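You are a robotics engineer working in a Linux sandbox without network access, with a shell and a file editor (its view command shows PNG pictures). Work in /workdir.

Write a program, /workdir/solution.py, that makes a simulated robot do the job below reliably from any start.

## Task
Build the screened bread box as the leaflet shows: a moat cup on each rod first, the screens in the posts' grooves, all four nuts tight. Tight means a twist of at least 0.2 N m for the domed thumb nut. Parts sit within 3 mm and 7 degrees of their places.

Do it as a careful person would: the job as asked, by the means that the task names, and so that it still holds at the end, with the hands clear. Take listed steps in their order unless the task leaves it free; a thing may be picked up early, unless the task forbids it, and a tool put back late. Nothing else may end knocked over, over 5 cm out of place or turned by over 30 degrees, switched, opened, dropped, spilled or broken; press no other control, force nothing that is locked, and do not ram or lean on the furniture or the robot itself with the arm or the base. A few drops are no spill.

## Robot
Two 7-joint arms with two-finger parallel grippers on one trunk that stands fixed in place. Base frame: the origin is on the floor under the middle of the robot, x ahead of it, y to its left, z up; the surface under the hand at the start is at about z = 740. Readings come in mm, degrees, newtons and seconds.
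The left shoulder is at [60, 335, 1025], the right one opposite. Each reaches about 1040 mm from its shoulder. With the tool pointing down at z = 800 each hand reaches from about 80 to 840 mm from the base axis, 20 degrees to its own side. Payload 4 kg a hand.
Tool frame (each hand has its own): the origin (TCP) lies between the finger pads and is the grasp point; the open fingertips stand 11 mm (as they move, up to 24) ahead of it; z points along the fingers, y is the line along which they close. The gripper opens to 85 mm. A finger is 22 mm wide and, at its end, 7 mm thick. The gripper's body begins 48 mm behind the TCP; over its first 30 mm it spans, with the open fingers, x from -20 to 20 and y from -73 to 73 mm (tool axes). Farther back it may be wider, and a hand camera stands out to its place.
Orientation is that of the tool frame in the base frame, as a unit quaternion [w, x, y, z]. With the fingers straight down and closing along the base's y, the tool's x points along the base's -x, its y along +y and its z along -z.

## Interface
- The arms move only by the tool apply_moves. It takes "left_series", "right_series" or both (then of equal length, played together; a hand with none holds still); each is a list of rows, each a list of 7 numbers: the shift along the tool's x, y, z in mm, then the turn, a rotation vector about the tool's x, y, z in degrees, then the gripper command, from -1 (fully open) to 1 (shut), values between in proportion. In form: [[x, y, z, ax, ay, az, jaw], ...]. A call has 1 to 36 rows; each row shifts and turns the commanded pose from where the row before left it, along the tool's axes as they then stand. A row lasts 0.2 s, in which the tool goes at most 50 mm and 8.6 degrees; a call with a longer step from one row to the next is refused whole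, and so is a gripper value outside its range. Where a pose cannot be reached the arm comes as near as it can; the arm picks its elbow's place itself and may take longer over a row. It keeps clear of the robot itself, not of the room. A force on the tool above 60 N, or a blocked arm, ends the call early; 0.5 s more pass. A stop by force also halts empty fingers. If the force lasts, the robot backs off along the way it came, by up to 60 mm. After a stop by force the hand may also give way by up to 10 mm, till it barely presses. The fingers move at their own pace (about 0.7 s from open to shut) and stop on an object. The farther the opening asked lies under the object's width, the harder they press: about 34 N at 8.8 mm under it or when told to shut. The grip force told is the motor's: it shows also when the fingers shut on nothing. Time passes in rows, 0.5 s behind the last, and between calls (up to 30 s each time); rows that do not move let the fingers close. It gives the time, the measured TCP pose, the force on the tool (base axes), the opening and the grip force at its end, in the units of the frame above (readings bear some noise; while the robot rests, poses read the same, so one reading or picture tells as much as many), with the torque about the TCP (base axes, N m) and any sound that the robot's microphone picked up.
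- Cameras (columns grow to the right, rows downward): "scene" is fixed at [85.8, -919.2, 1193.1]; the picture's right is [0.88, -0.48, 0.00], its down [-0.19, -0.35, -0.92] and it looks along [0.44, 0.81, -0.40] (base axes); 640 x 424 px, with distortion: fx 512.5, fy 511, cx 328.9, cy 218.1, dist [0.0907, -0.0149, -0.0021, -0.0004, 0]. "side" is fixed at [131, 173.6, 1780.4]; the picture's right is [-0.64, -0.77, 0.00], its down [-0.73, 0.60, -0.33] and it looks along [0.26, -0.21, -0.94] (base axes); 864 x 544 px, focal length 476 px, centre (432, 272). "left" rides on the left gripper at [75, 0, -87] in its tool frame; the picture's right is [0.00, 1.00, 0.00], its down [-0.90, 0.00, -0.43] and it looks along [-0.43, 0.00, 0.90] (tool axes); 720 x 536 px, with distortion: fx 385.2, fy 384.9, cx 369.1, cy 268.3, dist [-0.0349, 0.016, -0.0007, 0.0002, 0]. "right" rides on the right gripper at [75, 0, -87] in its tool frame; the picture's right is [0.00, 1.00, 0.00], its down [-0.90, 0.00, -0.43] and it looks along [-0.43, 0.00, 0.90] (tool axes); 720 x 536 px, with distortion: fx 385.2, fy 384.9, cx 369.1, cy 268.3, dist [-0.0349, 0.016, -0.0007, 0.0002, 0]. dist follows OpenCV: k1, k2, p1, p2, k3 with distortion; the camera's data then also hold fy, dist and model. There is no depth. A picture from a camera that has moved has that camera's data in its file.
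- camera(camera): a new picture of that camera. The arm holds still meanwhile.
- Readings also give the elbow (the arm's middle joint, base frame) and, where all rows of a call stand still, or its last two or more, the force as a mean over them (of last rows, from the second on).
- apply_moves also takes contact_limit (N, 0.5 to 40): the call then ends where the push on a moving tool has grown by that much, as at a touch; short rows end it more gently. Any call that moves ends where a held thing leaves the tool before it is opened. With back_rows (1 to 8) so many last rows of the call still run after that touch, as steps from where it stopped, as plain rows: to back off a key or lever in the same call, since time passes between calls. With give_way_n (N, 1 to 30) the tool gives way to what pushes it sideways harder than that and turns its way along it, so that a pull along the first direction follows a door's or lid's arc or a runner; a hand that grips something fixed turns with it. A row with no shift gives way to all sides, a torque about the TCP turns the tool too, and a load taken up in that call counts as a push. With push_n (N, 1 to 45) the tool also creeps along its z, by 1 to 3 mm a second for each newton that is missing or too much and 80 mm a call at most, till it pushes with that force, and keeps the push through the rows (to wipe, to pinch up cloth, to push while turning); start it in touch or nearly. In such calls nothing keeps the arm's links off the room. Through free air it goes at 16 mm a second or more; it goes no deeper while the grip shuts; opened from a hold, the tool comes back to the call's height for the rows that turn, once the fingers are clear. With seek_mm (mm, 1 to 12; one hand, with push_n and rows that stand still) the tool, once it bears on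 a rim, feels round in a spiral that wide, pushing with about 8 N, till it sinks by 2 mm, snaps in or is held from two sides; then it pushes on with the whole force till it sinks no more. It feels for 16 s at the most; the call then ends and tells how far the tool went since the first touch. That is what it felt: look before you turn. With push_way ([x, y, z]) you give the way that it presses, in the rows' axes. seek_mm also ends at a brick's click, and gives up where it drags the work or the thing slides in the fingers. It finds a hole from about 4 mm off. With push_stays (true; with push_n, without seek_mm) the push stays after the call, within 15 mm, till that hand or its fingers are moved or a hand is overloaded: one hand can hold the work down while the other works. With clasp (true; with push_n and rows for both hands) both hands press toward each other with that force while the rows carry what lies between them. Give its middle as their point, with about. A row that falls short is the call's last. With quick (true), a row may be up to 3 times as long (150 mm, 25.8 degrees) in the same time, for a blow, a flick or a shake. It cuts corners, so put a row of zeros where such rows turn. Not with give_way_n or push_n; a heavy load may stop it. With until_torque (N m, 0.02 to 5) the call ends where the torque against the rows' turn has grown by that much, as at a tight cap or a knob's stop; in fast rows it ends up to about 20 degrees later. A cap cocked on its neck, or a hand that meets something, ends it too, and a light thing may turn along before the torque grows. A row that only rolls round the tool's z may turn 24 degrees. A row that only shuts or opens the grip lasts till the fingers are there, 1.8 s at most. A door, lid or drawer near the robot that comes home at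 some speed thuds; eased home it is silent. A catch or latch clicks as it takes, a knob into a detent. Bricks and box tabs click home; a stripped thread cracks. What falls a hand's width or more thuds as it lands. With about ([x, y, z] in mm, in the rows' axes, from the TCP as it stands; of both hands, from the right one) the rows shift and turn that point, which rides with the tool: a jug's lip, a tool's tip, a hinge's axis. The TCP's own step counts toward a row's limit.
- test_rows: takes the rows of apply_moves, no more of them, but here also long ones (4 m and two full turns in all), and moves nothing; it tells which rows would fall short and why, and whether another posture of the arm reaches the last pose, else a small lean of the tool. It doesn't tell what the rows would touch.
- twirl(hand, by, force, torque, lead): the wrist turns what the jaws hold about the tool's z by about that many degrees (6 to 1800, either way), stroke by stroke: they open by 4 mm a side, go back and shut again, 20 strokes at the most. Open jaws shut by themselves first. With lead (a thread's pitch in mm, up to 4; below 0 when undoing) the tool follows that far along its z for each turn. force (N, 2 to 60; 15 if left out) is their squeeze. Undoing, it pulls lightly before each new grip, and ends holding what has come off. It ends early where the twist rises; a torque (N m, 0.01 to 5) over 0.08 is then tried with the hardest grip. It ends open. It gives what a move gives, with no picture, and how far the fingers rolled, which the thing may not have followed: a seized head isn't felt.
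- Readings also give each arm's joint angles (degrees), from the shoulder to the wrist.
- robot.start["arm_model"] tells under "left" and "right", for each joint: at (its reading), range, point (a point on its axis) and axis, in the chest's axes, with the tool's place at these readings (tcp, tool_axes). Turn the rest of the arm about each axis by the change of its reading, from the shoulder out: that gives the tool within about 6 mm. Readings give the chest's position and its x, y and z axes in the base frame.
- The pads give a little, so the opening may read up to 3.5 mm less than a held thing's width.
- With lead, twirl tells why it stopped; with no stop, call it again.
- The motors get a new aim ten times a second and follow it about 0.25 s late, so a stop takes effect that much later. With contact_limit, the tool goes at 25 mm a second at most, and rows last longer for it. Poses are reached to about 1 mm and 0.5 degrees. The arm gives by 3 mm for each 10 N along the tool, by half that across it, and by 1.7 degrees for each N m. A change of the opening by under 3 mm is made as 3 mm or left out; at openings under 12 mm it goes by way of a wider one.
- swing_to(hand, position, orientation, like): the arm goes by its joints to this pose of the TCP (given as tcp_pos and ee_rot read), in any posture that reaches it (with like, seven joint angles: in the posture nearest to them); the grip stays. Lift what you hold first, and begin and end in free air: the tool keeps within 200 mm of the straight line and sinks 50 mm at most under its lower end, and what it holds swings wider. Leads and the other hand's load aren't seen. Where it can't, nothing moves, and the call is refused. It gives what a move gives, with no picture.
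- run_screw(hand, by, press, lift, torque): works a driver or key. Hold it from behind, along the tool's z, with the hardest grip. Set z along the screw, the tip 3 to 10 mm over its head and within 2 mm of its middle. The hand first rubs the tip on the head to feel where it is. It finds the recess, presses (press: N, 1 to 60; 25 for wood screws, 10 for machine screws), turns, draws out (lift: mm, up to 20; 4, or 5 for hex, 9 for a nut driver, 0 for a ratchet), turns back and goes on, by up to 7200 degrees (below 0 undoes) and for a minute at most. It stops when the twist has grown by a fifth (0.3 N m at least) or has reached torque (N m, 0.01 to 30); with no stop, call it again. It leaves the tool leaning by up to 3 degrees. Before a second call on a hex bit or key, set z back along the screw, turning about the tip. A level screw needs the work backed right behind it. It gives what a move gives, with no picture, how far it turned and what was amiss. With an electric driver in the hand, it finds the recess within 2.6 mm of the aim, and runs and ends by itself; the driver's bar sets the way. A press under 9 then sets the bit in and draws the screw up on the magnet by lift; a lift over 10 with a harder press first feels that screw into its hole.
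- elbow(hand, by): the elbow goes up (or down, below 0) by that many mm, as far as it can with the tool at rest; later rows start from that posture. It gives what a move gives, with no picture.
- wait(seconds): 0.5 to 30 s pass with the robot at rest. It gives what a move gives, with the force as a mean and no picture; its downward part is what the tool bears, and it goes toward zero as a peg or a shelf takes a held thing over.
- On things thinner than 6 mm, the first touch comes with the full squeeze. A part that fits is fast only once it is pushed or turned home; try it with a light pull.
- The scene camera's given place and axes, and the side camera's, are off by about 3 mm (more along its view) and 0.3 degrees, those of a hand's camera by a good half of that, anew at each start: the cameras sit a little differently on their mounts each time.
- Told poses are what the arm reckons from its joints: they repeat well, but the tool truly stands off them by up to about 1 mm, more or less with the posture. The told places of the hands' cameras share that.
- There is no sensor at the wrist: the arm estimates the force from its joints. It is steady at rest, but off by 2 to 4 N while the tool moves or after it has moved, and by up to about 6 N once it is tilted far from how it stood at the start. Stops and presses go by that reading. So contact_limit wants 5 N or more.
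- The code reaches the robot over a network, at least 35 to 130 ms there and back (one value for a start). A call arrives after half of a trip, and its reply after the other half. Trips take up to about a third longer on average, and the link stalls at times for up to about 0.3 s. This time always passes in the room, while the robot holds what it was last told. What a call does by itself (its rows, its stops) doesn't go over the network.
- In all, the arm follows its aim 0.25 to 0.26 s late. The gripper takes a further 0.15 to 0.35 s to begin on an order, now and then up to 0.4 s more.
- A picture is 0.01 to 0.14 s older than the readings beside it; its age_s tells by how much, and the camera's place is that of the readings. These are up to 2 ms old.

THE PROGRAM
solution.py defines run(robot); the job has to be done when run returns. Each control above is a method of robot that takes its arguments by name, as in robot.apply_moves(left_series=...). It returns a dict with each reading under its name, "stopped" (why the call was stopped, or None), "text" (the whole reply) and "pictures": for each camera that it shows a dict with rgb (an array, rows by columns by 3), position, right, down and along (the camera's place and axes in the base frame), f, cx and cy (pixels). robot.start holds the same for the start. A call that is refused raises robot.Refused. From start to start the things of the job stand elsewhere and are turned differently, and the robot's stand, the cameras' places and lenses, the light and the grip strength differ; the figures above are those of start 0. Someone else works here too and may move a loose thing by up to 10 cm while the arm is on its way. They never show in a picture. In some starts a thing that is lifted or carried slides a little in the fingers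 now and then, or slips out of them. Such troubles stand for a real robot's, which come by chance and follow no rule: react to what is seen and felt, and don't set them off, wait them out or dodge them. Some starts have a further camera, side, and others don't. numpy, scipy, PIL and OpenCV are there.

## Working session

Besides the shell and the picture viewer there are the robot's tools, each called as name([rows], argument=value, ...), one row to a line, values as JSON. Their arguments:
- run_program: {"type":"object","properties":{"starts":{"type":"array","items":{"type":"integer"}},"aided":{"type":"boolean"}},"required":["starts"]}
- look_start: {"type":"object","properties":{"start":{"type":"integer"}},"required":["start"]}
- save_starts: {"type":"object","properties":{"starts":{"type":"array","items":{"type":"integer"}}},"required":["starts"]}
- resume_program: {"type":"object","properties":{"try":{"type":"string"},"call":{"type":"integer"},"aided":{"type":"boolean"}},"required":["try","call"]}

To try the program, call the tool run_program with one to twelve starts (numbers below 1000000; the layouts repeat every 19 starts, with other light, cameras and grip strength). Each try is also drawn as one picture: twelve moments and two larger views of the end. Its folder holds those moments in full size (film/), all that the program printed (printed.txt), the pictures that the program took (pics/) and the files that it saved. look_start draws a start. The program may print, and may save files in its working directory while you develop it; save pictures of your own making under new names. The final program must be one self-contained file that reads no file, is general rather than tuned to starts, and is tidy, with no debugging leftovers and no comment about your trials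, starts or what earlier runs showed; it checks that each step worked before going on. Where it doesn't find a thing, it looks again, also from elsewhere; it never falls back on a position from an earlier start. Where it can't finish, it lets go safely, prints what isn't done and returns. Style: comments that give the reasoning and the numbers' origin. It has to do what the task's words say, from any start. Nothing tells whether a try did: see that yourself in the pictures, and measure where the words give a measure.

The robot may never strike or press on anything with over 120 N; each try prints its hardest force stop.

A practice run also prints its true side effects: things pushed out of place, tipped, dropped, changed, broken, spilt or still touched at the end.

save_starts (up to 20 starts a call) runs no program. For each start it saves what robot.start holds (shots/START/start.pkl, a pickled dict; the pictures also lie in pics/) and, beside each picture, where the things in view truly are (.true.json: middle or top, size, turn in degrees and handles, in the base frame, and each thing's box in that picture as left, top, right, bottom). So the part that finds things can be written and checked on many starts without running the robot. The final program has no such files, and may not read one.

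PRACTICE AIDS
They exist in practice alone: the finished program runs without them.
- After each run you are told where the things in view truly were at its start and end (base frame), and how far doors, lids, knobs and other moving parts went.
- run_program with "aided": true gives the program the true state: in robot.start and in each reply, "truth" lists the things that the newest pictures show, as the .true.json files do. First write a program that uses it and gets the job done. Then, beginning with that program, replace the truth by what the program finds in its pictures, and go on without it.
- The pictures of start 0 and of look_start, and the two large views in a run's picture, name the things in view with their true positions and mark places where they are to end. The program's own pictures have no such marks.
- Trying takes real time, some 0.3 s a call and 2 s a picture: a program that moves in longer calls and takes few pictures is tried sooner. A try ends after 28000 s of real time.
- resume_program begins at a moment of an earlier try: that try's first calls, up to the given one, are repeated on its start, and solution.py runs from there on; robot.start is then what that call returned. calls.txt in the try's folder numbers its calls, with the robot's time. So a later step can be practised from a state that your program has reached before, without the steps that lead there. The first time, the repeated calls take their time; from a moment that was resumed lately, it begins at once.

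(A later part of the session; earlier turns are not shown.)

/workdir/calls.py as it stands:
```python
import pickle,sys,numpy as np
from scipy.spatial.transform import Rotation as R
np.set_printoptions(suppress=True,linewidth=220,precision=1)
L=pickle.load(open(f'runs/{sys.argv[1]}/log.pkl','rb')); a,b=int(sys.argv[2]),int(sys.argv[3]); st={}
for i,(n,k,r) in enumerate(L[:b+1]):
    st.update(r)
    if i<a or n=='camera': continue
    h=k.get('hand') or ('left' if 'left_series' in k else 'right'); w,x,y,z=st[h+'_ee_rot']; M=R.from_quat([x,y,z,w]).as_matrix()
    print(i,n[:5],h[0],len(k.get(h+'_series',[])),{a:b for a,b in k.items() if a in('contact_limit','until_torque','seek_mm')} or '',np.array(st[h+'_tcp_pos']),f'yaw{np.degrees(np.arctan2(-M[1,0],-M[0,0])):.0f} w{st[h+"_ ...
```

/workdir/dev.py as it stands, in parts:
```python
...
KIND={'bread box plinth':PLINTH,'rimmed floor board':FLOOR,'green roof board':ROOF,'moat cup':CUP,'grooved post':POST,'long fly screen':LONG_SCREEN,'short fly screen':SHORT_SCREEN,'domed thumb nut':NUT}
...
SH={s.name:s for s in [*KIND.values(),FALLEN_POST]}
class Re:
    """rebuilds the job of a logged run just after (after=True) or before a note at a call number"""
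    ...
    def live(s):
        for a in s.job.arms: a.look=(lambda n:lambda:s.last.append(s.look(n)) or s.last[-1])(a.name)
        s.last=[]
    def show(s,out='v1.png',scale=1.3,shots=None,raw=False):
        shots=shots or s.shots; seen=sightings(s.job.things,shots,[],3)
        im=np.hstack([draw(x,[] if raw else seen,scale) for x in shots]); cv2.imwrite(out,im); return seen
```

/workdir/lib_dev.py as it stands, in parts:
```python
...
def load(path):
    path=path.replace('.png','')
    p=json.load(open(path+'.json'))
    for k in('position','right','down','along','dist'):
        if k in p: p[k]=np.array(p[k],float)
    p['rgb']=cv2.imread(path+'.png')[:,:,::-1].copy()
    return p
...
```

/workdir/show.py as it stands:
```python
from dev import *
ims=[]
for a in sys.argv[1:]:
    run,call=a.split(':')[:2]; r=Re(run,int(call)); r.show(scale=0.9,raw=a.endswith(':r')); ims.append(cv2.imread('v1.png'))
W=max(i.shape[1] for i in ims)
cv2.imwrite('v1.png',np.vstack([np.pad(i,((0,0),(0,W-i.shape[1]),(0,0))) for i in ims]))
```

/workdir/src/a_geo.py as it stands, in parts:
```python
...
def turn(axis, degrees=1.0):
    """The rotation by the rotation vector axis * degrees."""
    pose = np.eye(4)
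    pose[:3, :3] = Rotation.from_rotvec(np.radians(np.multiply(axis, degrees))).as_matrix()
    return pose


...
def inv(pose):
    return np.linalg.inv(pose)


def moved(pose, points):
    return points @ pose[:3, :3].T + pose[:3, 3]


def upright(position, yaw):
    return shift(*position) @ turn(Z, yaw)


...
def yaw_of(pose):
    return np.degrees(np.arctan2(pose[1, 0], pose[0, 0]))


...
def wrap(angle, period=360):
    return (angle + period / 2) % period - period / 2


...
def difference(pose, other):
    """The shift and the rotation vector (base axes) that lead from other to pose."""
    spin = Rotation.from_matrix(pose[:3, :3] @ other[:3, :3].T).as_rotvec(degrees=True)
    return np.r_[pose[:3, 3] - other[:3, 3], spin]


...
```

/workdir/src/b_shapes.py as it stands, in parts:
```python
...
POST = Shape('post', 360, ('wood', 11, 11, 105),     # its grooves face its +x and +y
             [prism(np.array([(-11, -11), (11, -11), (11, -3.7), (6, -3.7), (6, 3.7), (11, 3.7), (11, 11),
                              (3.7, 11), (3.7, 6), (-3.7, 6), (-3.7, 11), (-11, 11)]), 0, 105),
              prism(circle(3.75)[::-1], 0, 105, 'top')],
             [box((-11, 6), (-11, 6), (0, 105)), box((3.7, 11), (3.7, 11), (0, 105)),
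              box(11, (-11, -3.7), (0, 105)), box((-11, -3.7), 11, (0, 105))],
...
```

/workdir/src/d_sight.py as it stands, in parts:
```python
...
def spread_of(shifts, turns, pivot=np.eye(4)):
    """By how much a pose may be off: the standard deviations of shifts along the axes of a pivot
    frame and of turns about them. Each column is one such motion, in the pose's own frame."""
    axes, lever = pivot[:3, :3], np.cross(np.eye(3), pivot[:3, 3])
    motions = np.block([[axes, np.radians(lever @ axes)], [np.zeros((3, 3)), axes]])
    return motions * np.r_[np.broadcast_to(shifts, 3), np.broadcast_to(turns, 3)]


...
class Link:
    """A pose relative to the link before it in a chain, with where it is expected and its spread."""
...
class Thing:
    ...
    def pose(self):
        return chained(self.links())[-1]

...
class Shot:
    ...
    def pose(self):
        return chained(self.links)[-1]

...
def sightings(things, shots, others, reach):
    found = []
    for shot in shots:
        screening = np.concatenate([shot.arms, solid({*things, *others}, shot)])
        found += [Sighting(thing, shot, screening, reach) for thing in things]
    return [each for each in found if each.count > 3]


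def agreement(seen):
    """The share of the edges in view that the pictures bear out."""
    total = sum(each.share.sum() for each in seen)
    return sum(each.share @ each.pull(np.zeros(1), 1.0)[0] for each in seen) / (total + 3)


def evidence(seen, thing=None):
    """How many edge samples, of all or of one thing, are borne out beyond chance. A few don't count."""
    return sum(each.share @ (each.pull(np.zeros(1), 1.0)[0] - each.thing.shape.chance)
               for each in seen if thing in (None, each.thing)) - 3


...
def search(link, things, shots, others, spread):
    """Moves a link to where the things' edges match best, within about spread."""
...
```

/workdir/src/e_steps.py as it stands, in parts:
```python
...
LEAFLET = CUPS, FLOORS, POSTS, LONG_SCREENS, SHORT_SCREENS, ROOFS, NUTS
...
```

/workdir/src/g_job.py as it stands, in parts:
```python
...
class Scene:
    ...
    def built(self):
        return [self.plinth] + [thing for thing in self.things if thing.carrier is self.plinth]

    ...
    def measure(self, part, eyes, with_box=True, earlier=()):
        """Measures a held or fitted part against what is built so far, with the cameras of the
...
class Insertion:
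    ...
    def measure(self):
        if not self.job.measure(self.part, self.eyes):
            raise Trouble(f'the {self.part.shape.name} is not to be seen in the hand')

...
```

```bash
cd /workdir; awk '$1>=430 && $1<=583' runs/029_start54/notes.txt | grep -vE " (STOP|close) " | awk '{ $2=""; $4=""; print }' | sed -e 's/stopped=stopped in row \([0-9]*\) ([a-z]* hand): the force on the[a-z ]*/row\1 /' -e 's/  */ /g' | cut -c1-150 | tail -48; python - <<'E'
import pickle,numpy as np
np.set_printoptions(suppress=True,precision=1,linewidth=200)
S=pickle.load(open('runs/029_start54/snap.pkl','rb'))
last=-99
for s in S:
    if s['call']-last>25 and 380<s['call']<860:
        last=s['call']; T=s['things']
        print(s['call'],s['tag'],[ (n[:5],p[:3,3].round(1).tolist()) for n,p,c in T if n in('plinth','floor board')],[p[:2,3].round(0).tolist() for n,p,c in T if n=='post' and c=='plinth'])
E
```

```text
495 t1058 measure match=[(54, (0.67)), (181, (0.67))] built=[(0.58), (0.59)] at=[594.1 -30. 905. ] tilt=0.9
495 t1058 line miss=[-0.09 -1.52 -0.92 -0.91 -0.13 0.13] offset=1.71
498 t1061 measure match=[(54, (0.65)), (181, (0.66))] built=[(0.58), (0.6)] at=[593.9 -28.3 905.9] tilt=0.3
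498 t1061 line miss=[-0.54 0.04 -0.03 0.31 0.15 0.8 ] offset=1.7
501 t1065 measure match=[(54, (0.68)), (179, (0.68))] built=[(0.58), (0.6)] at=[594.2 -27.2 906.3] tilt=0.4
501 t1065 line miss=[-0.25 1.19 0.51 0.38 -0.11 -0.12] offset=1.39
505 t1070 measure match=[(56, (0.67)), (192, (0.69))] built=[(0.59), (0.59)] at=[590.6 -27.8 897.3] tilt=2.6
505 t1070 down height=101.4 row4 =[0.8, 0.5, 0.8]
509 t1081 measure match=[(54, (0.71)), (191, (0.68))] built=[(0.63), (0.6)] at=[590.7 -28.2 897. ] tilt=2.5
509 t1081 down felt=100.9
512 t1085 measure match=[(54, (0.67)), (181, (0.64))] built=[(0.59), (0.6)] at=[594.8 -27.5 906.2] tilt=0.3
512 t1085 line miss=[ 0.49 -0.49 -0.04 -0.13 -0.24 0.49] offset=1.3
515 t1089 measure match=[(54, (0.68)), (182, (0.66))] built=[(0.58), (0.61)] at=[594.9 -27.5 905.4] tilt=0.4
515 t1089 line miss=[ 0.59 0.66 -0.32 -0.39 -0.19 -0.85] offset=2.62
518 t1092 measure match=[(55, (0.68)), (180, (0.66))] built=[(0.6), (0.61)] at=[594.2 -28.2 905.9] tilt=0.3
518 t1092 line miss=[-0.01 0.15 0.08 0.16 0.24 -0.41] offset=0.86
522 t1098 measure match=[(54, (0.69)), (189, (0.65))] built=[(0.62), (0.6)] at=[594. -26.7 901. ] tilt=0.3
522 t1098 down height=105.0 row4 =[-0.1, 1.0, 1.0]
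526 t1108 measure match=[(56, (0.67)), (189, (0.65))] built=[(0.6), (0.61)] at=[592.8 -27.6 899.5] tilt=1.0
526 t1108 down felt=103.5
529 t1112 measure match=[(54, (0.73)), (181, (0.63))] built=[(0.61), (0.6)] at=[594.1 -27. 906.4] tilt=0.2
529 t1112 line miss=[-0.08 1.22 0.48 0.16 0.17 0.47] offset=1.9
532 t1116 measure match=[(55, (0.72)), (180, (0.65))] built=[(0.62), (0.61)] at=[594.4 -28.2 906.2] tilt=0.5
532 t1116 line miss=[ 0.26 0. 0.31 -0.38 -0.33 0.03] offset=0.82
535 t1120 measure match=[(55, (0.7)), (210, (0.67))] built=[(0.62), (0.6)] at=[593.7 -28. 883. ] tilt=0.5
535 t1120 down height=87.0 stopped=None force=[0.7, 2.6, -0.7]
539 t1129 measure match=[(54, (0.75)), (181, (0.73))] built=[(0.61), (0.64)] at=[592.7 -25.8 796.1] tilt=1.2
539 t1129 down slid=0.0 stopped=None force=[0.8, 1.3, 3.3]
544 t1136 measure match=[(232, (0.89)), (201, (0.73))] built=[(0.63), (0.63)] at=[593.4 -26.8 795.7] tilt=0.8
544 t1136 seated miss=[ 1.2 -1.9 -0.3] turned=0.3 tilt=0.7
544 t1136 way what=short screen arm=right at=[421. 213. 746.] seat=0 to=[ 506. -101. 796.] worth=-16
555 t1163 measure match=[(112, (0.73))] built=[0.0] at=[417.9 213.3 951.8] tilt=0.5
555 t1163 sunk mm=0.6
559 t1172 measure match=[(107, (0.71)), (134, (0.7))] built=[(0.53), (0.65)] at=[507.4 -98.9 955.1] tilt=0.2
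562 t1177 measure match=[(107, (0.62)), (179, (0.64))] built=[(0.53), (0.67)] at=[507. -99.9 906.7] tilt=0.2
562 t1177 line miss=[-2.26 -0.18 1.83 -0.18 -0.01 1.22] offset=3.63
565 t1180 measure match=[(114, (0.65)), (184, (0.67))] built=[(0.55), (0.66)] at=[ 509.5 -100. 903.9] tilt=0.3
565 t1180 line miss=[-0.01 -0.13 -0.13 -0.31 0.02 0.69] offset=0.91
569 t1185 measure match=[(114, (0.63)), (154, (0.69))] built=[(0.57), (0.65)] at=[ 510.6 -100. 902.9] tilt=0.1
569 t1185 down height=109.5 row3 =[-0.7, 1.4, -0.3]
573 t1195 measure match=[(115, (0.63)), (158, (0.68))] built=[(0.58), (0.65)] at=[ 510.4 -100.3 902.7] tilt=0.2
573 t1195 down felt=109.3
576 t1199 measure match=[(114, (0.63)), (154, (0.64))] built=[(0.56), (0.66)] at=[ 511.9 -100.4 903.6] tilt=0.6
576 t1199 line miss=[ 1.57 0.14 -0.1 0.38 -0.46 -0.6 ] offset=2.24
579 t1202 measure match=[(111, (0.63)), (153, (0.67))] built=[(0.56), (0.66)] at=[ 510.9 -100.5 904.3] tilt=0.3
579 t1202 line miss=[ 0.67 0.21 0.72 0.13 -0.23 0.07] offset=0.78
583 t1206 measure match=[(111, (0.62)), (184, (0.69))] built=[(0.56), (0.66)] at=[ 510.6 -100.2 903.2] tilt=0.2
583 t1206 down height=109.3 row3 =[-0.1, 0.8, 0.9]
384 close [('plint', [595.9, -98.3, 740.1]), ('floor', [595.3, -98.9, 788.1])] [[507.0, -170.0], [504.0, -31.0]]
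411 measure [('plint', [595.6, -97.0, 740.1]), ('floor', [595.6, -98.0, 788.0])] [[684.0, -25.0], [507.0, -169.0], [504.0, -30.0]]
442 measure [('plint', [597.2, -95.5, 739.6]), ('floor', [596.4, -97.7, 786.7])] [[686.0, -24.0], [508.0, -168.0], [505.0, -28.0], [689.0, -164.0]]
468 measure [('plint', [597.9, -96.4, 739.9]), ('floor', [596.2, -97.6, 787.6])] [[688.0, -26.0], [509.0, -168.0], [506.0, -29.0], [691.0, -164.0]]
495 measure [('plint', [596.4, -98.6, 739.9]), ('floor', [597.3, -101.7, 787.2])] [[685.0, -27.0], [507.0, -170.0], [504.0, -31.0], [689.0, -167.0]]
522 measure [('plint', [596.5, -98.6, 739.8]), ('floor', [597.5, -101.9, 786.7])] [[685.0, -27.0], [507.0, -170.0], [505.0, -30.0], [689.0, -167.0]]
549 close [('plint', [596.4, -98.6, 739.9]), ('floor', [597.2, -102.2, 787.1])] [[684.0, -27.0], [507.0, -170.0], [504.0, -30.0], [689.0, -167.0]]
576 measure [('plint', [597.0, -97.9, 740.0]), ('floor', [597.6, -98.4, 785.3])] [[687.0, -26.0], [508.0, -170.0], [509.0, -29.0], [689.0, -167.0]]
604 measure [('plint', [596.9, -97.8, 739.9]), ('floor', [597.5, -98.3, 785.3])] [[687.0, -26.0], [508.0, -170.0], [507.0, -29.0], [689.0, -167.0]]
630 measure [('plint', [596.9, -98.1, 740.0]), ('floor', [595.5, -99.1, 786.9])] [[687.0, -27.0], [508.0, -169.0], [508.0, -30.0], [689.0, -166.0]]
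657 measure [('plint', [596.7, -97.8, 739.9]), ('floor', [595.7, -98.4, 787.5])] [[687.0, -27.0], [508.0, -169.0], [507.0, -30.0], [689.0, -166.0]]
685 measure [('plint', [596.8, -97.7, 739.9]), ('floor', [596.0, -98.3, 787.6])] [[687.0, -27.0], [507.0, -169.0], [509.0, -30.0], [689.0, -166.0]]
713 measure [('plint', [596.9, -97.9, 739.8]), ('floor', [595.6, -97.4, 788.8])] [[687.0, -27.0], [508.0, -169.0], [509.0, -31.0], [689.0, -166.0]]
741 measure [('plint', [596.9, -98.0, 739.7]), ('floor', [595.6, -97.3, 788.8])] [[688.0, -27.0], [508.0, -169.0], [510.0, -32.0], [689.0, -167.0]]
788 survey [('plint', [595.1, -88.4, 740.1]), ('floor', [594.8, -81.6, 788.9])] [[683.0, -14.0], [501.0, -159.0], [510.0, -21.0], [683.0, -157.0]]
815 measure [('plint', [596.5, -97.3, 740.2]), ('floor', [596.1, -98.0, 788.1])] [[685.0, -25.0], [507.0, -169.0], [506.0, -30.0], [689.0, -166.0]]
843 measure [('plint', [596.1, -97.2, 740.2]), ('floor', [596.0, -97.9, 788.0])] [[684.0, -25.0], [507.0, -169.0], [504.0, -29.0], [689.0, -166.0]]
```

```bash
cd /workdir; python show.py 029_start54:559 029_start54:576 >/dev/null 2>&1; python - <<'E'
import pickle,numpy as np
np.set_printoptions(suppress=True,precision=1,linewidth=200)
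S=pickle.load(open('runs/029_start54/snap.pkl','rb'))
for s in S:
    if 535<s['call']<580:
        T=s['things']
        print(s['call'],s['tag'],[ p[:3,3].round(1).tolist() for n,p,c in T if n in('plinth','floor board')],[p[:3,3].round(0).tolist() for n,p,c in T if n=='post' and c=='plinth'], [ (t[:3,3]).round(1).tolist() for t in s['tools']])
E
```

```text
539 measure [[596.7, -99.1, 739.9], [597.4, -102.4, 786.8]] [[685.0, -27.0, 796.0], [507.0, -171.0, 796.0], [504.0, -31.0, 796.0], [689.0, -167.0, 795.0]] [[548.7, 147.2, 1037.0], [593.6, -27.7, 900.1]]
544 measure [[596.4, -98.6, 739.9], [597.2, -102.2, 787.1]] [[684.0, -27.0, 796.0], [507.0, -170.0, 796.0], [504.0, -30.0, 796.0], [689.0, -167.0, 795.0]] [[548.5, 147.1, 1036.7], [594.0, -27.8, 976.0]]
549 close [[596.4, -98.6, 739.9], [597.2, -102.2, 787.1]] [[684.0, -27.0, 796.0], [507.0, -170.0, 796.0], [504.0, -30.0, 796.0], [689.0, -167.0, 795.0]] [[424.2, 498.3, 1115.4], [423.0, 211.6, 900.6]]
555 measure [[596.4, -98.6, 739.9], [597.2, -102.2, 787.1]] [[684.0, -27.0, 796.0], [507.0, -170.0, 796.0], [504.0, -30.0, 796.0], [689.0, -167.0, 795.0]] [[424.2, 498.3, 1115.4], [418.8, 211.4, 1056.4]]
559 measure [[598.2, -97.2, 740.0], [597.6, -98.0, 787.7]] [[687.0, -25.0, 796.0], [509.0, -169.0, 796.0], [507.0, -29.0, 796.0], [690.0, -166.0, 796.0]] [[378.1, -66.1, 1081.4], [507.4, -100.2, 1057.7]]
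562 measure [[598.4, -97.0, 739.8], [597.1, -97.5, 786.2]] [[688.0, -25.0, 796.0], [509.0, -169.0, 796.0], [507.0, -29.0, 794.0], [691.0, -166.0, 796.0]] [[378.1, -66.3, 1081.9], [507.0, -101.3, 1009.1]]
565 measure [[597.1, -97.0, 740.0], [597.5, -97.7, 785.6]] [[688.0, -25.0, 796.0], [508.0, -169.0, 795.0], [506.0, -29.0, 793.0], [689.0, -166.0, 796.0]] [[378.2, -66.3, 1081.5], [509.7, -101.2, 1006.6]]
569 measure [[597.0, -97.6, 739.8], [597.8, -98.3, 785.5]] [[688.0, -26.0, 796.0], [508.0, -170.0, 795.0], [506.0, -29.0, 792.0], [689.0, -167.0, 796.0]] [[378.1, -66.3, 1082.2], [510.8, -101.5, 1005.1]]
573 measure [[596.9, -97.6, 739.8], [597.7, -98.1, 785.5]] [[688.0, -25.0, 797.0], [508.0, -170.0, 795.0], [506.0, -29.0, 792.0], [689.0, -166.0, 796.0]] [[378.1, -66.3, 1082.2], [510.3, -101.6, 1005.2]]
576 measure [[597.0, -97.9, 740.0], [597.6, -98.4, 785.3]] [[687.0, -26.0, 796.0], [508.0, -170.0, 795.0], [509.0, -29.0, 792.0], [689.0, -167.0, 796.0]] [[378.2, -66.5, 1081.9], [511.3, -102.6, 1005.7]]
579 measure [[596.9, -97.7, 740.0], [597.4, -98.2, 785.2]] [[687.0, -26.0, 796.0], [508.0, -170.0, 795.0], [507.0, -29.0, 792.0], [689.0, -167.0, 796.0]] [[378.2, -66.5, 1082.1], [511.0, -101.9, 1005.8]]
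```

View /workdir/v1.png

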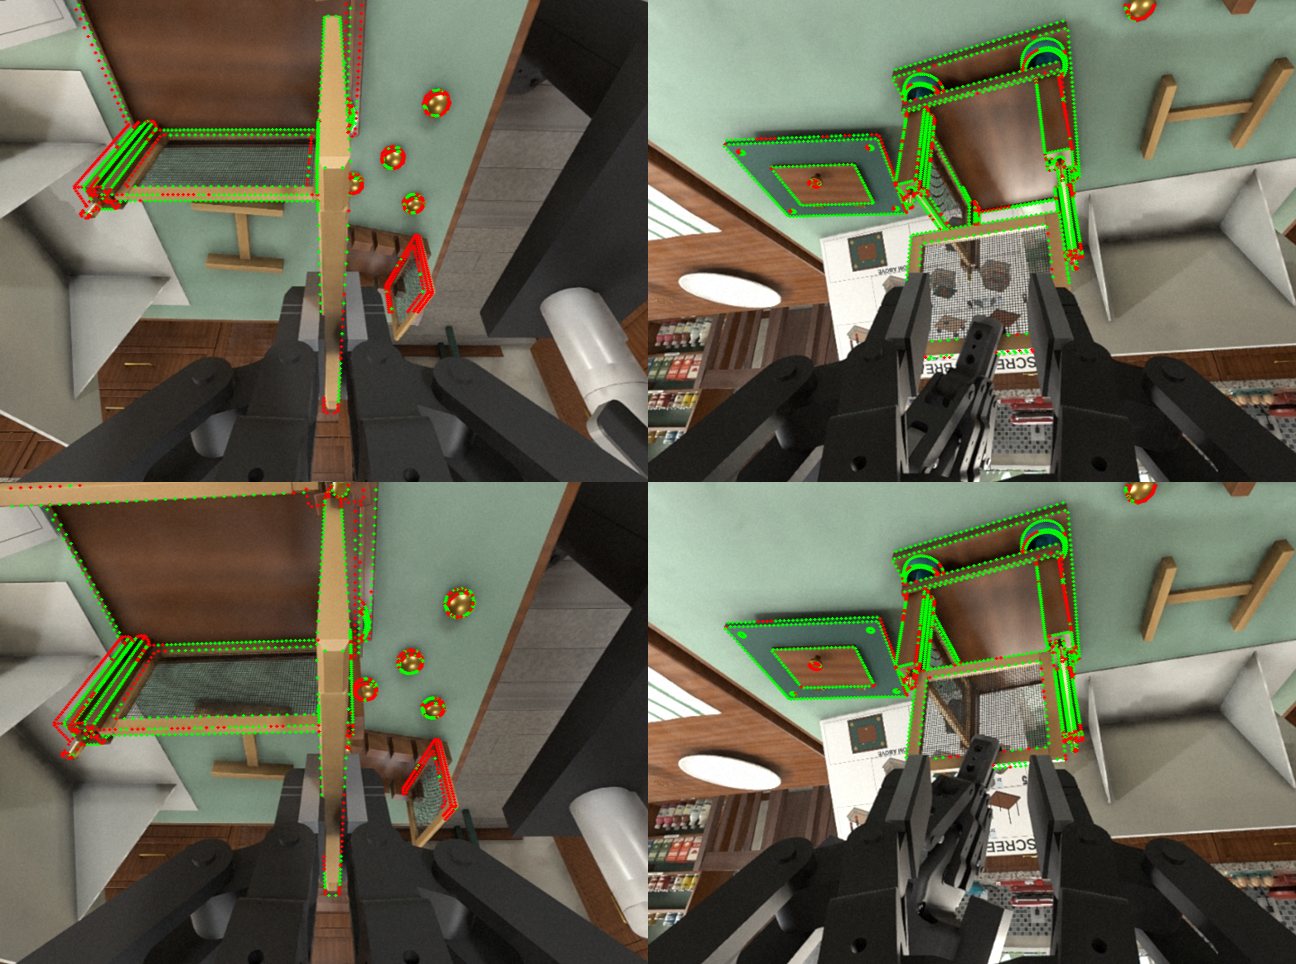

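```bash
cd /workdir; cat > drift.py <<'E'
from dev import *
SEATS={s.shape.name:s.seats for s in LEAFLET}
for f in sorted(glob.glob('runs/0[2-9]*/snap.pkl')):
    if f[5:8]<sys.argv[1]: continue
    S=pickle.load(open(f,'rb')); D={}
    for s in S:
        if s['tag']!='measure': continue
        P=[p for n,p,c in s['things'] if n=='plinth'][0]
        for j,(n,p,c) in enumerate(s['things']):
            if c=='plinth' and n!='nut' and j!=s['part']:
                d=min(((inv(P@x)@p) for x in SEATS[n]),key=lambda d:np.linalg.norm(d[:3,3]))
                top=moved(d,np.array([0,0,SH[n].height]))
                D.setdefault(n[:5],[]).append((np.hypot(*d[:2,3]),np.hypot(*top[:2]),abs(d[2,3])))
    if D: print(f[5:-9].ljust(12),' '.join(f"{n}:"+'/'.join(f'{v:.1f}' for v in np.percentile(v,95,axis=0))+f'({np.max(v):.1f})' for n,v in D.items() if n in('cup','floor','post','roof','long ')))
E
python drift.py 025
```

```text
025_start0   cup:0.9/1.0/0.8(1.5) floor:1.7/1.7/0.8(1.8) post:1.3/1.5/0.7(2.5) long :1.8/2.1/1.3(3.7) roof:1.2/1.2/0.9(1.5)
025_start1   cup:1.0/1.0/0.7(1.8) floor:2.7/2.3/1.1(3.0) post:1.0/1.8/1.0(2.7) long :1.0/1.7/1.1(2.0)
025_start2   cup:1.1/1.3/0.7(1.9) floor:1.8/1.8/0.7(2.3) post:1.3/2.4/0.8(3.3) long :1.8/1.9/1.7(4.5) roof:0.5/0.6/0.2(0.6)
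025_start3   cup:0.9/1.0/0.7(1.5) floor:1.7/1.9/1.0(2.1) post:1.1/2.4/0.8(3.0) long :2.1/2.1/1.2(2.2)
025_start6   cup:1.0/1.3/0.7(1.5) floor:1.6/1.6/1.1(3.2) post:1.4/1.6/0.9(3.8) long :3.0/2.1/1.4(3.6)
025_start9   cup:0.7/0.9/0.6(1.2) floor:1.1/1.1/0.5(1.3) post:1.1/2.0/0.6(2.2)Traceback (most recent call last):
  File "/workdir/drift.py", line 5, in <module>
    S=pickle.load(open(f,'rb')); D={}
EOFError: Ran out of input
```

```bash
cd /workdir; sed -i "s/    if f\[5:8\]<sys.argv\[1\]: continue/    if f[5:8]<sys.argv[1] or os.path.getsize(f)<10: continue/" drift.py; python drift.py 027; cat par.sh; cat track2.py | head -40
```

```text
027_start12  cup:1.0/1.1/1.0(1.6) floor:1.5/1.4/0.6(1.6) post:1.0/1.3/1.2(1.3)
027_start13  cup:1.3/1.5/0.9(2.3) floor:2.0/1.9/0.8(2.3) post:1.1/1.9/1.1(4.7) long :3.3/3.8/1.4(5.4) roof:1.0/0.9/2.1(3.0)
027_start14  cup:0.9/1.2/0.7(1.8) floor:1.2/1.4/0.9(1.8) post:1.3/2.9/0.8(2.9) long :3.2/5.7/1.1(7.4) roof:0.8/0.8/0.6(1.1)
027_start18  cup:1.2/1.5/1.1(2.7) floor:1.4/1.4/0.9(3.0) post:1.7/3.5/1.0(4.4) long :4.1/3.2/1.5(6.3) roof:0.9/1.0/0.9(2.2)
027_start2   cup:1.1/1.2/0.8(1.8) floor:3.2/3.4/1.6(4.0) post:1.6/2.5/1.0(6.4) long :2.2/2.9/1.3(6.2) roof:0.9/0.9/1.9(2.3)
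027_start4   cup:1.0/1.2/1.6(1.8) floor:4.0/3.8/2.9(4.9) post:1.3/1.9/1.0(2.1) long :1.8/2.2/1.8(2.3) roof:1.1/0.9/1.6(2.2)
029_start45  cup:1.0/1.1/1.1(1.7) floor:1.8/1.7/1.1(3.2) post:1.4/1.7/1.0(3.8) long :2.7/4.6/1.5(5.0) roof:0.6/0.7/0.9(1.3)
029_start48  cup:1.1/1.2/1.0(1.6) floor:2.4/2.3/1.2(2.9) post:1.4/2.7/1.4(4.3) long :4.5/5.6/1.7(5.6) roof:0.9/0.9/0.8(1.2)
029_start54  cup:2.0/2.1/0.8(5.0) floor:3.4/3.3/2.5(6.2) post:2.8/6.7/2.4(12.2) long :3.4/4.8/1.4(4.8) roof:1.4/1.4/0.6(1.8)
#!/bin/sh
# par.sh script "args 1" "args 2"
export OMP_NUM_THREADS=1 OPENBLAS_NUM_THREADS=1
python3 $1 $2 > o1.txt 2>&1 &
python3 $1 $3 > o2.txt 2>&1
wait; cat o1.txt o2.txt
from dev import *
run=sys.argv[1]; a,b=int(sys.argv[2]),int(sys.argv[3])
L=pickle.load(open(f'runs/{run}/log.pkl','rb')); st=dict(L[0][2]); arms={n:Arm(None,n,st) for n in('left','right')}
cmd={n:arms[n].pose for n in arms}
for i,(n,k,r) in enumerate(L[1:],1):
    if 'refused' in r: continue
    if n!='camera': st.update(r)
    if n=='swing_to':
        w,x,y,z=k['orientation']; P=shift(*k['position']); P[:3,:3]=Rotation.from_quat([x,y,z,w]).as_matrix(); h=k['hand']; cmd[h]=P
    elif n=='apply_moves':
        h='left' if 'left_series' in k else 'right'
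        for row in k[h+'_series']: cmd[h]=cmd[h]@nudged(np.eye(4),np.round(row[:6],1))
        if r['stopped']: cmd[h]=arms[h].pose
    else: continue
    if a<=i<=b: print(i,n[:5],h[0],len(k.get(h+'_series',[])),cmd[h][:3,3].round(1),difference(arms[h].pose,cmd[h]),r[h+'_force'],r[h+'_ft_torque'],r[h+'_width'],(r['stopped'] or '')[:30])
```

```bash
cd /workdir; for r in runs/02[5-9]_*; do echo -n "$(basename $r):$(grep -c true-est $r/notes.txt) "; done; echo; python - <<'E'
import pickle
L=pickle.load(open('runs/025_start2/log.pkl','rb'))
for n,k,r in L[600:640]:
    if r.get('truth'):
        for t in r['truth'][:20]: print({a:b for a,b in t.items() if a not in('box','handles')})
        break
E
```

```text
025_start0:136 025_start1:110 025_start2:150 025_start3:107 025_start6:108 025_start9:76 026_start0: 026_start12: 027_start12:71 027_start13:139 027_start14:131 027_start18:128 027_start2:131 027_start4:128 028_start12:9 028_start3:14 028_start5:14 028_start9:20 029_start45:0 029_start48:0 029_start49:0 029_start54:0 
{'name': 'bread box plinth', 'centre': [536.0, -6.0, 831.0], 'size': [236.0, 196.0, 181.0], 'yaw': -90.0, 'tilt': 0, 'foot_top_z': [740.0, 921.0]}
{'name': 'rimmed floor board', 'centre': [536.0, -7.0, 794.0], 'size': [211.0, 171.0, 13.0], 'yaw': -90.0, 'tilt': 0, 'foot_top_z': [788.0, 801.0]}
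{'name': 'green roof board', 'centre': [536.0, -6.0, 908.0], 'size': [211.0, 171.0, 14.0], 'yaw': -90.0, 'tilt': 0, 'foot_top_z': [901.0, 915.0]}
{'name': 'moat cup', 'centre': [465.0, -96.0, 772.0], 'size': [46.0, 46.0, 32.0], 'yaw': -65.0, 'tilt': 0, 'foot_top_z': [756.0, 788.0]}
{'name': 'grooved post', 'centre': [467.0, 84.0, 849.0], 'size': [22.0, 22.0, 105.0], 'yaw': -86.0, 'tilt': 0, 'foot_top_z': [796.0, 901.0]}
{'name': 'moat cup', 'centre': [606.0, 83.0, 772.0], 'size': [46.0, 46.0, 32.0], 'yaw': -61.0, 'tilt': 0, 'foot_top_z': [756.0, 788.0]}
{'name': 'grooved post', 'centre': [465.0, -95.0, 849.0], 'size': [22.0, 22.0, 105.0], 'yaw': 3.0, 'tilt': 0, 'foot_top_z': [796.0, 901.0]}
{'name': 'moat cup', 'centre': [466.0, 84.0, 772.0], 'size': [46.0, 46.0, 32.0], 'yaw': -133.0, 'tilt': 0, 'foot_top_z': [756.0, 788.0]}
{'name': 'grooved post', 'centre': [605.0, -96.0, 849.0], 'size': [22.0, 22.0, 105.0], 'yaw': 84.0, 'tilt': 0, 'foot_top_z': [796.0, 901.0]}
{'name': 'moat cup', 'centre': [605.0, -97.0, 772.0], 'size': [46.0, 46.0, 32.0], 'yaw': -67.0, 'tilt': 0, 'foot_top_z': [756.0, 788.0]}
{'name': 'grooved post', 'centre': [606.0, 83.0, 849.0], 'size': [22.0, 22.0, 105.0], 'yaw': -180.0, 'tilt': 0, 'foot_top_z': [796.0, 901.0]}
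{'name': 'long fly screen', 'centre': [466.0, -6.0, 848.0], 'size': [166.0, 6.0, 104.0], 'yaw': -91.0, 'tilt': 0, 'foot_top_z': [796.0, 900.0]}
{'name': 'long fly screen', 'centre': [606.0, -6.0, 848.0], 'size': [166.0, 6.0, 104.0], 'yaw': 90.0, 'tilt': 0, 'foot_top_z': [796.0, 900.0]}
{'name': 'short fly screen', 'centre': [536.0, 84.0, 848.0], 'size': [126.0, 6.0, 104.0], 'yaw': -1.0, 'tilt': 0, 'foot_top_z': [796.0, 900.0]}
{'name': 'short fly screen', 'centre': [535.0, -95.0, 848.0], 'size': [126.0, 6.0, 104.0], 'yaw': -180.0, 'tilt': 0, 'foot_top_z': [796.0, 900.0]}
{'name': 'domed thumb nut', 'centre': [382.0, 70.0, 750.0], 'size': [26.0, 25.0, 20.0], 'yaw': 30.0, 'tilt': 0, 'foot_top_z': [740.0, 760.0]}grep: runs/026_start0/notes.txt: No such file or directory
grep: runs/026_start12/notes.txt: No such file or directory
```

```bash
cd /workdir; cat > postyaw.py <<'E'
from dev import *
for f in sorted(glob.glob('runs/0[2-9]*/log.pkl')):
    if f[5:8]<sys.argv[1] or os.path.getsize(f)<10: continue
    L=pickle.load(open(f,'rb')); H={}; P=None
    for i,(n,k,r) in enumerate(L):
        for t in r.get('truth',[]):
            if 'plinth' in t['name']: P=upright(t['centre'],t['yaw'])
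        for t in r.get('truth',[]):
            if 'post' in t['name'] and P is not None and abs(t['foot_top_z'][0]-796)<1.5:
                q=moved(inv(P),np.array(t['centre'])); key=(q[0]>0,q[1]>0); y=round(wrap(t['yaw']-yaw_of(P),90))
                h=H.setdefault(key,[])
                if not h or abs(h[-1][1]-y)>1: h.append((i,y))
    if H: print(f[5:-8],' | '.join(' '.join(f'{y}' + (f'@{i}' if j else '') for j,(i,y) in enumerate(h)) for h in H.values()))
E
python postyaw.py 025; grep -h " seated " runs/029_*/notes.txt | awk '{print $(NF-1)}' | sort | uniq -c | sort -k2 -t= -n | tail -8
```

```text
025_start0 0 -2@505 | 1 3@402 | 0 -4@432 -2@433 -4@564 | 0 -2@505
025_start1 -1 | 0 -3@421 0@489 | 0 -3@390 -1@453 | 1
025_start2 1 | 1 -2@515 -5@539 | -1 3@443 | -1 2@557
025_start3 0 -2@481 | -1 | 1 3@380 | 1
025_start6 -1 1@461 | 1 -1@362 -3@366 1@461 | 0 2@392 4@395 6@425 8@428 | 0 -2@365 0@425
025_start9 0 | -1 1@329
027_start12 1 | 0 | 0
027_start13 0 | 1 -3@451 | 1 3@448 5@451 | 1 -1@404
027_start14 0 -2@557 2@558 | 0 2@472 4@557 -2@558 | 1 | 0 -2@441 0@506
027_start18 0 | 0 | 1 | 1 -1@441 1@849
027_start2 0 -2@425 2@458 4@462 2@797 | 2 4@422 7@425 5@492 2@493 -6@496 | -1 3@461 | 0 5@367 3@396 5@496 7@809
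027_start4 0 | 1 3@410 0@442 | 2 0@301 -2@475 1@521 -1@522 | 0 -2@397 0@400
      5 turned=0.0
     24 turned=0
      8 turned=0.1
      8 turned=0.2
      5 turned=0.3
      1 turned=0.5
      2 turned=0.6
      1 turned=0.9
```

```bash
cd /workdir; cp -r src src_029; cat > stiff.py <<'E'
# replays the measurements of screen insertions with other priors for the seated parts
from dev import *
STEP={s.shape:s for s in LEAFLET}
def nominal(t,P):
    rel=inv(P)@t.pose
    c=[x@sp for x in STEP[t.shape].seats for sp in t.shape.spins]
    return min(c,key=lambda x:np.linalg.norm(difference(x,rel)*[1,1,1,0,0,.1]))
def true_of(truth,t):
    c=[x for x in truth if KIND[x['name']] is t.shape]; m=moved(t.pose,np.array([0,0,t.shape.height/2]))
    x=min(c,key=lambda x:np.linalg.norm((x['centre']-m)[:2]),default=None)
    return x if x and np.linalg.norm((x['centre']-m)[:2])<15 else None
def errors(job,part,truth):
    posts=sorted([t for t in job.built() if t.shape is POST],key=lambda t:np.linalg.norm((t.pose-part.pose)[:2,3]))[:2]
    tr=[true_of(truth,t) for t in posts+[part]]
    if None in tr: return None
    e=[moved(t.pose,np.array([0,0,52.3]))-x['centre'] for t,x in zip(posts+[part],tr)]
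    d=part.pose[:3,:3].T@(e[2]-(e[0]+e[1])/2)
    return [*d,*[wrap(yaw_of(t.pose)-x['yaw'],90) for t,x in zip(posts,tr)]]
VAR={'log':None,'r.7':(.7,.7,1,15),'r.3':(.3,.1,.15,15),'r.15':(.15,.05,.07,15),'r.07':(.07,.03,.04,8)}
for run in sys.argv[1:]:
    S=pickle.load(open(f'runs/{run}/snap.pkl','rb')); out={v:[] for v in VAR}; ag={v:[] for v in VAR}; yaws={v:{} for v in VAR}
    calls=[s['call'] for s in S if s['tag']=='measure' and len(s['cams'])==2 and s['part'] is not None and 'screen' in s['things'][s['part']][0] and s['things'][s['part']][2] in('left','right')]
    for call in calls[::2]:
        for v,sp in VAR.items():
            r=Re(run,call,after=sp is None,tag='measure'); job=r.job
            if sp:
                for t in job.built()[1:]:
                    n=nominal(t,job.plinth.pose); key=tuple(n[:3,3].round())
                    if t.shape is POST: n=n@turn(Z,yaws[v].get(key,0))
                    t.link=Link(n,spread_of((sp[0],sp[0],sp[1]),(sp[2],sp[2],sp[3]/t.shape.patch[1]))); t.key=key; t.nom=nominal(t,job.plinth.pose)
                r.live()
                for a in job.arms: a.last_seen=a.link
                try: job.measure(r.part,r.eyes)
                except Trouble as e: print(run,call,v,e)
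                for t in job.built()[1:]:
                    if t.shape is POST: yaws[v][t.key]=yaw_of(inv(t.nom)@t.link.pose)
            e=errors(job,r.part,r.truth)
            if e: out[v].append(e)
            ag[v].append(agreement(sightings(job.built(),r.last if sp else r.shots,job.things,3)))
    for v in VAR:
        E=np.array(out[v]).reshape(-1,5); print(run,v.ljust(5),len(E),'rms',np.sqrt((E**2).mean(0)),'max',abs(E).max(0,initial=0),'agree',np.mean(ag[v]).round(3),flush=True)
E
time sh par.sh stiff.py "027_start2 027_start14" "027_start18 025_start6"
```

```text
027_start2 log   14 rms [0.42 0.99 0.64 1.03 2.  ] max [0.65 1.93 1.66 1.75 5.16] agree 0.655
027_start2 r.7   14 rms [0.39 0.98 0.54 1.   1.11] max [0.73 1.89 1.04 2.27 2.82] agree 0.658
027_start2 r.3   14 rms [0.38 0.75 0.48 0.9  0.74] max [0.73 1.32 0.9  1.98 1.81] agree 0.652
027_start2 r.15  14 rms [0.39 0.74 0.48 0.8  0.67] max [0.81 1.14 0.97 1.62 1.73] agree 0.64
027_start2 r.07  14 rms [0.41 0.78 0.52 0.81 0.97] max [0.84 1.23 1.05 2.1  2.27] agree 0.624
027_start14 log   11 rms [0.55 1.11 0.62 0.92 0.86] max [1.4  3.37 1.1  1.46 1.48] agree 0.652
027_start14 r.7   11 rms [0.56 1.07 0.56 1.03 1.16] max [1.33 3.35 0.95 1.93 2.43] agree 0.653
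027_start14 r.3   11 rms [0.54 1.09 0.58 0.85 0.9 ] max [1.19 3.47 1.07 1.43 1.76] agree 0.644
027_start14 r.15  11 rms [0.56 1.1  0.59 0.82 0.52] max [1.19 3.48 1.21 1.65 1.17] agree 0.632
027_start14 r.07  11 rms [0.51 1.14 0.62 0.89 0.61] max [1.11 3.65 1.39 1.76 1.11] agree 0.621
027_start18 log   12 rms [0.62 0.65 0.64 1.69 1.29] max [1.45 1.5  1.17 3.94 3.48] agree 0.638
027_start18 r.7   12 rms [0.63 0.8  3.43 0.87 1.48] max [ 1.26  1.57 11.66  1.6   3.34] agree 0.642
027_start18 r.3   12 rms [0.53 0.73 3.41 0.57 1.09] max [ 1.06  1.55 11.66  0.91  3.19] agree 0.627
027_start18 r.15  12 rms [0.48 0.67 3.37 0.83 0.7 ] max [ 0.99  1.37 11.51  2.48  2.2 ] agree 0.612
027_start18 r.07  12 rms [0.47 0.7  3.39 0.51 0.5 ] max [ 0.89  1.46 11.55  1.5   1.  ] agree 0.602
025_start6 log   9 rms [0.47 0.78 0.55 0.37 2.68] max [0.96 1.63 1.4  0.63 6.94] agree 0.608
025_start6 r.7   9 rms [0.35 0.7  0.39 0.61 1.36] max [0.9  1.51 0.97 1.36 2.74] agree 0.61
025_start6 r.3   9 rms [0.32 0.75 0.43 0.58 1.16] max [0.78 1.48 1.16 1.38 2.28] agree 0.596
025_start6 r.15  9 rms [0.32 0.71 0.44 0.63 1.01] max [0.75 1.37 1.16 1.46 1.69] agree 0.586
025_start6 r.07  9 rms [0.35 0.66 0.41 0.54 0.9 ] max [0.76 1.18 1.04 0.75 1.38] agree 0.573
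real	3m30.739s
user	6m54.538s
sys	0m2.505s
```

```bash
cd /workdir; sed -i "s/^VAR=.*/VAR={'log':None,'r.15':(.15,.05,.07,15)}/; s/            if e: out\[v\].append(e)/            if e: out[v].append(e); v!='log' and print(call,r.part.shape.name[:4],np.round(e,1),'z',r.part.pose[2,3].round(),'tilt',round(tilt_of(r.part.pose),1),true_of(r.truth,r.part)['tilt'])/" stiff.py; time sh par.sh stiff.py "027_start14" "027_start18 027_start2"
```

```text
400 long [-0.4 -0.4  0.4  0.8  0. ] z 941.0 tilt 0.4 1
406 long [ 0.1 -0.4 -0.8 -0.2  0.8] z 905.0 tilt 0.2 0
412 long [-0.4  0.1 -0.2  0.7  0.5] z 882.0 tilt 0.1 0
434 long [ 0.3  0.5  0.7  0.2 -0.6] z 944.0 tilt 0.1 0
440 long [-0.4  0.1  0.4 -0.5  0.2] z 906.0 tilt 0.5 1
447 long [ 0.2  0.2 -0.1  1.2 -0.2] z 796.0 tilt 0.6 0
468 shor [-0.9  0.4  0.3  0.9 -0.1] z 905.0 tilt 0.1 0
474 shor [-0.7 -0.3  0.6 -0.7  0. ] z 883.0 tilt 0.3 0
496 shor [-0.3 -0.2  1.2  0.6 -0.6] z 941.0 tilt 0.1 0
502 shor [ 0.2 -0.4  0.3 -0.5  1.2] z 905.0 tilt 0.3 0
509 shor [ 1.2  3.5 -0.6 -1.6 -0. ] z 796.0 tilt 3.6 0
027_start14 log   11 rms [0.55 1.11 0.62 0.92 0.86] max [1.4  3.37 1.1  1.46 1.48] agree 0.652
027_start14 r.15  11 rms [0.56 1.1  0.59 0.82 0.52] max [1.19 3.48 1.21 1.65 1.17] agree 0.632
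397 long [-0.2  0.2  0.6 -0.5 -0.3] z 942.0 tilt 0.3 0
403 long [-0.7 -0.1  0.  -0.4 -0.1] z 906.0 tilt 0.3 0
409 long [-0.6 -0.1 -0.5 -0.2 -0.4] z 883.0 tilt 0.4 1
431 long [0.8 0.4 1.  0.4 0. ] z 942.0 tilt 1.8 0
437 long [1.  0.5 0.9 0.8 0.3] z 906.0 tilt 0.5 1
444 long [-0.   0.8 -1.   0.2 -0. ] z 881.0 tilt 0.6 0
466 shor [-0.5  0.1 -0.2  0.6 -0.7] z 942.0 tilt 0.5 0
472 shor [ -0.1   1.3 -11.5   0.2  -2.2] z 895.0 tilt 1.2 0
479 shor [ 0.2  1.4 -0.5 -0.3 -0.1] z 795.0 tilt 0.8 0
500 shor [-0.   0.5 -0.4  0.   0.1] z 904.0 tilt 1.3 0
506 shor [0.3 0.5 0.2 0.4 0.4] z 905.0 tilt 0.2 1
513 shor [ 0.2  0.3 -0.5  2.5  0.1] z 796.0 tilt 1.2 0
027_start18 log   12 rms [0.62 0.65 0.64 1.69 1.29] max [1.45 1.5  1.17 3.94 3.48] agree 0.638
027_start18 r.15  12 rms [0.48 0.67 3.37 0.83 0.7 ] max [ 0.99  1.37 11.51  2.48  2.2 ] agree 0.612
363 long [ 0.1  0.5 -0.2  0.1  0.7] z 943.0 tilt 0.7 1
369 long [-0.3  1.1 -0.4 -0.6  0.5] z 900.0 tilt 0.4 1
376 long [-0.8  1.  -1.   0.8  0.1] z 906.0 tilt 0.3 1
382 long [-0.5  1.  -0.   0.7  0.1] z 900.0 tilt 0.5 1
389 long [-0.5  0.6 -0.2 -0.   0.9] z 906.0 tilt 0.1 0
395 long [-0.6  0.7  0.3  1.   0. ] z 882.0 tilt 0.1 0
418 long [ 0.1 -0.6  0.7  1.1 -0.7] z 943.0 tilt 0.4 1
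424 long [ 0.1  0.9  0.1  1.6 -0.5] z 900.0 tilt 0.9 1
432 long [-0.2  1.1 -0.3  0.4 -1.7] z 796.0 tilt 0.8 0
454 shor [ 0.4 -0.1 -0.2 -0.1  0. ] z 905.0 tilt 0.1 0
460 shor [ 0.3  0.1  0.8 -0.4 -0.3] z 881.0 tilt 0.3 0
482 shor [-0.  -0.5  0.7  0.3  0.3] z 941.0 tilt 0.3 0
488 shor [ 0.   0.8 -0.4  0.7 -0.2] z 906.0 tilt 0.3 0
495 shor [ 0.4  0.  -0.3  1.3  0.9] z 883.0 tilt 0.4 1
027_start2 log   14 rms [0.42 0.99 0.64 1.03 2.  ] max [0.65 1.93 1.66 1.75 5.16] agree 0.655
027_start2 r.15  14 rms [0.39 0.74 0.48 0.8  0.67] max [0.81 1.14 0.97 1.62 1.73] agree 0.64
real	1m11.416s
user	1m35.653s
sys	0m1.013s
```

```bash
cd /workdir; cat > t.py <<'E'
from dev import *
import sys
def relocate(link, things, shots, others, spread, guesses=()):
    starts = [link.pose, *guesses] + [link.expected] * int(np.linalg.norm(difference(link.pose, link.expected)) > 2)
    results = []
    for link.pose in starts:
        search(link, things, shots, others, spread)
        seen = sightings(things, shots, others, 3)
        results.append((evidence(seen), agreement(seen), link.pose)); print(things[0].shape.name,round(results[-1][0],1),round(results[-1][1],2),things[0].pose[:3,3],[(s.count,round(agreement([s]),2)) for s in seen][:2])
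    _, match, link.pose = max(results, key=lambda result: result[0])
r=Re('027_start18',472,after=False,tag='measure'); r.live(); r.job.measure(r.part,r.eyes); r.show(shots=r.last,scale=1)
E
python t.py
```

```text
(no output)
```

View /workdir/v1.png

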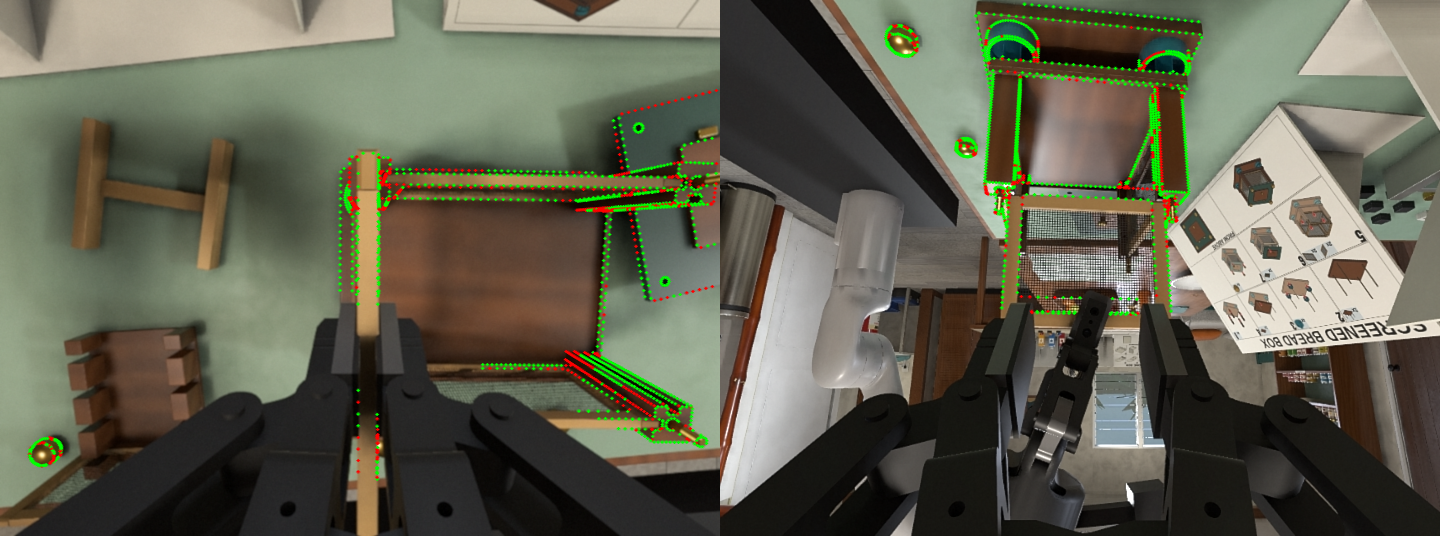

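```bash
cd /workdir; sed -i 's/^r=Re(/import dev; dev.relocate=relocate\nr=Re(/' t.py; python t.py; grep -h " sunk " runs/029*/notes.txt | awk '{print $NF}' | tr '\n' ' '
```

```text
plinth 398.4 0.61 [438.26 -60.41 740.66] [(76, np.float64(0.44)), (25, np.float64(0.57))]
short screen 66.7 0.7 [447.4   28.38 905.93] [(43, np.float64(0.61)), (155, np.float64(0.72))]
short screen 62.4 0.59 [447.2   26.42 894.79] [(128, np.float64(0.57)), (163, np.float64(0.6))]
short screen 69.6 0.63 [447.16  26.   894.65] [(128, np.float64(0.65)), (163, np.float64(0.6))]
short screen 25.7 0.43 [447.31  29.15 886.06] [(46, np.float64(0.32)), (175, np.float64(0.46))]
short screen 23.2 0.4 [446.38  31.93 874.31] [(59, np.float64(0.33)), (199, np.float64(0.42))]
mm=0.1 mm=0.0 mm=0.0 mm=0.4 mm=0.7 mm=0.0 mm=0.0 mm=0.0 mm=0.9 mm=0.6 mm=0.0 mm=4.8 mm=1.6 mm=4.3 mm=4.8 mm=8.7 mm=0.3 mm=0.0 mm=0.0 mm=0.0 mm=0.0 mm=0.2 mm=0.0 mm=0.3 mm=0.0 mm=0.3 mm=0.0 mm=1.4 mm=1.3 mm=0.0 mm=0.0 mm=0.0 mm=3.4 mm=5.1 mm=5.0 mm=1.8 mm=2.5 mm=0.6 mm=0.0 mm=0.0 mm=0.0 mm=0.0 mm=0.0 mm=0.2 mm=0.0 mm=0.0 mm=7.1 mm=1.0 mm=0.0 mm=0.0 mm=0.0 mm=0.0 mm=0.0 mm=0.0 mm=0.4 mm=0.0 mm=6.9 mm=0.6 mm=2.4 mm=4.2 mm=10.0 mm=0.2 mm=0.0 mm=0.2 mm=0.0 mm=0.0 
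```

```bash
cd /workdir; python calls.py 029_start48 655 666 j | cut -c1-260; awk '$1>=640 && $1<=700' runs/029_start48/notes.txt | grep -E " (way|trouble|seated) " | cut -c1-150
```

```text
655 apply l 3 {'contact_limit': 6} [617.3 154.3 946.4] yaw1 w24.8 [1. 1. 1.] [-17.  52. -76.  89.  71.  70. 110.] stopped in row 3 (left hand): the force on the tool changed  
658 apply l 3 {'seek_mm': 3} [619.5 162.1 940.1] yaw-1 w24.8 [-9.  0.  7.] [-19.  52. -75.  91.  70.  67. 113.]  the left tool went since the first touch: [2.1, 7.8, -1.4]
661 apply l 1  [618.3 162.1 940. ] yaw-1 w38.1 [ 1.  1. -1.] [-19.  52. -75.  91.  70.  67. 113.]  
662 apply l 7 {'contact_limit': 12} [623.5 164.5 987.4] yaw4 w38.1 [4. 1. 0.] [-14.  51. -75.  76.  61.  80. 120.]  
663 swing r 0  [ 423.8 -498.3 1116.2] yaw155 w38.1 [ 1. -1. -1.] [-23.  12.   3.  80.  -1.  88.   0.]  
664 swing l 0  [ 424.5  498.2 1116. ] yaw-155 w38.1 [ 2. -2.  1.] [-26.  12.  -2.  80.   1.  88.  -1.]  
665 swing l 0  [ 414.7  389.7 1043.8] yaw-0 w38.1 [2. 1. 4.] [-47.  38. -71.  82.  28. 102. 156.]  
666 apply l 1  [ 414.7  389.8 1043.8] yaw-0 w38.1 [2. 1. 4.] [-47.  38. -71.  82.  28. 102. 156.]  
 662 p265 t1453 c301 trouble what=the left hand did not arrive: [ 3.9  2.3 -5.1 -0.   0.   1.5]
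 691 p277 t1518 c313 way what=nut arm=left at=[623. 162. 915.] seat=2 to=[622. 162. 909.] worth=-10
 695 p278 t1537 c314 seated miss=[ 0.2 -1.  -0.8] turned=0 tilt=2.0
 696 p278 t1539 c315 way what=strokes arm=left seat=0 grip=0 sweep=108
```

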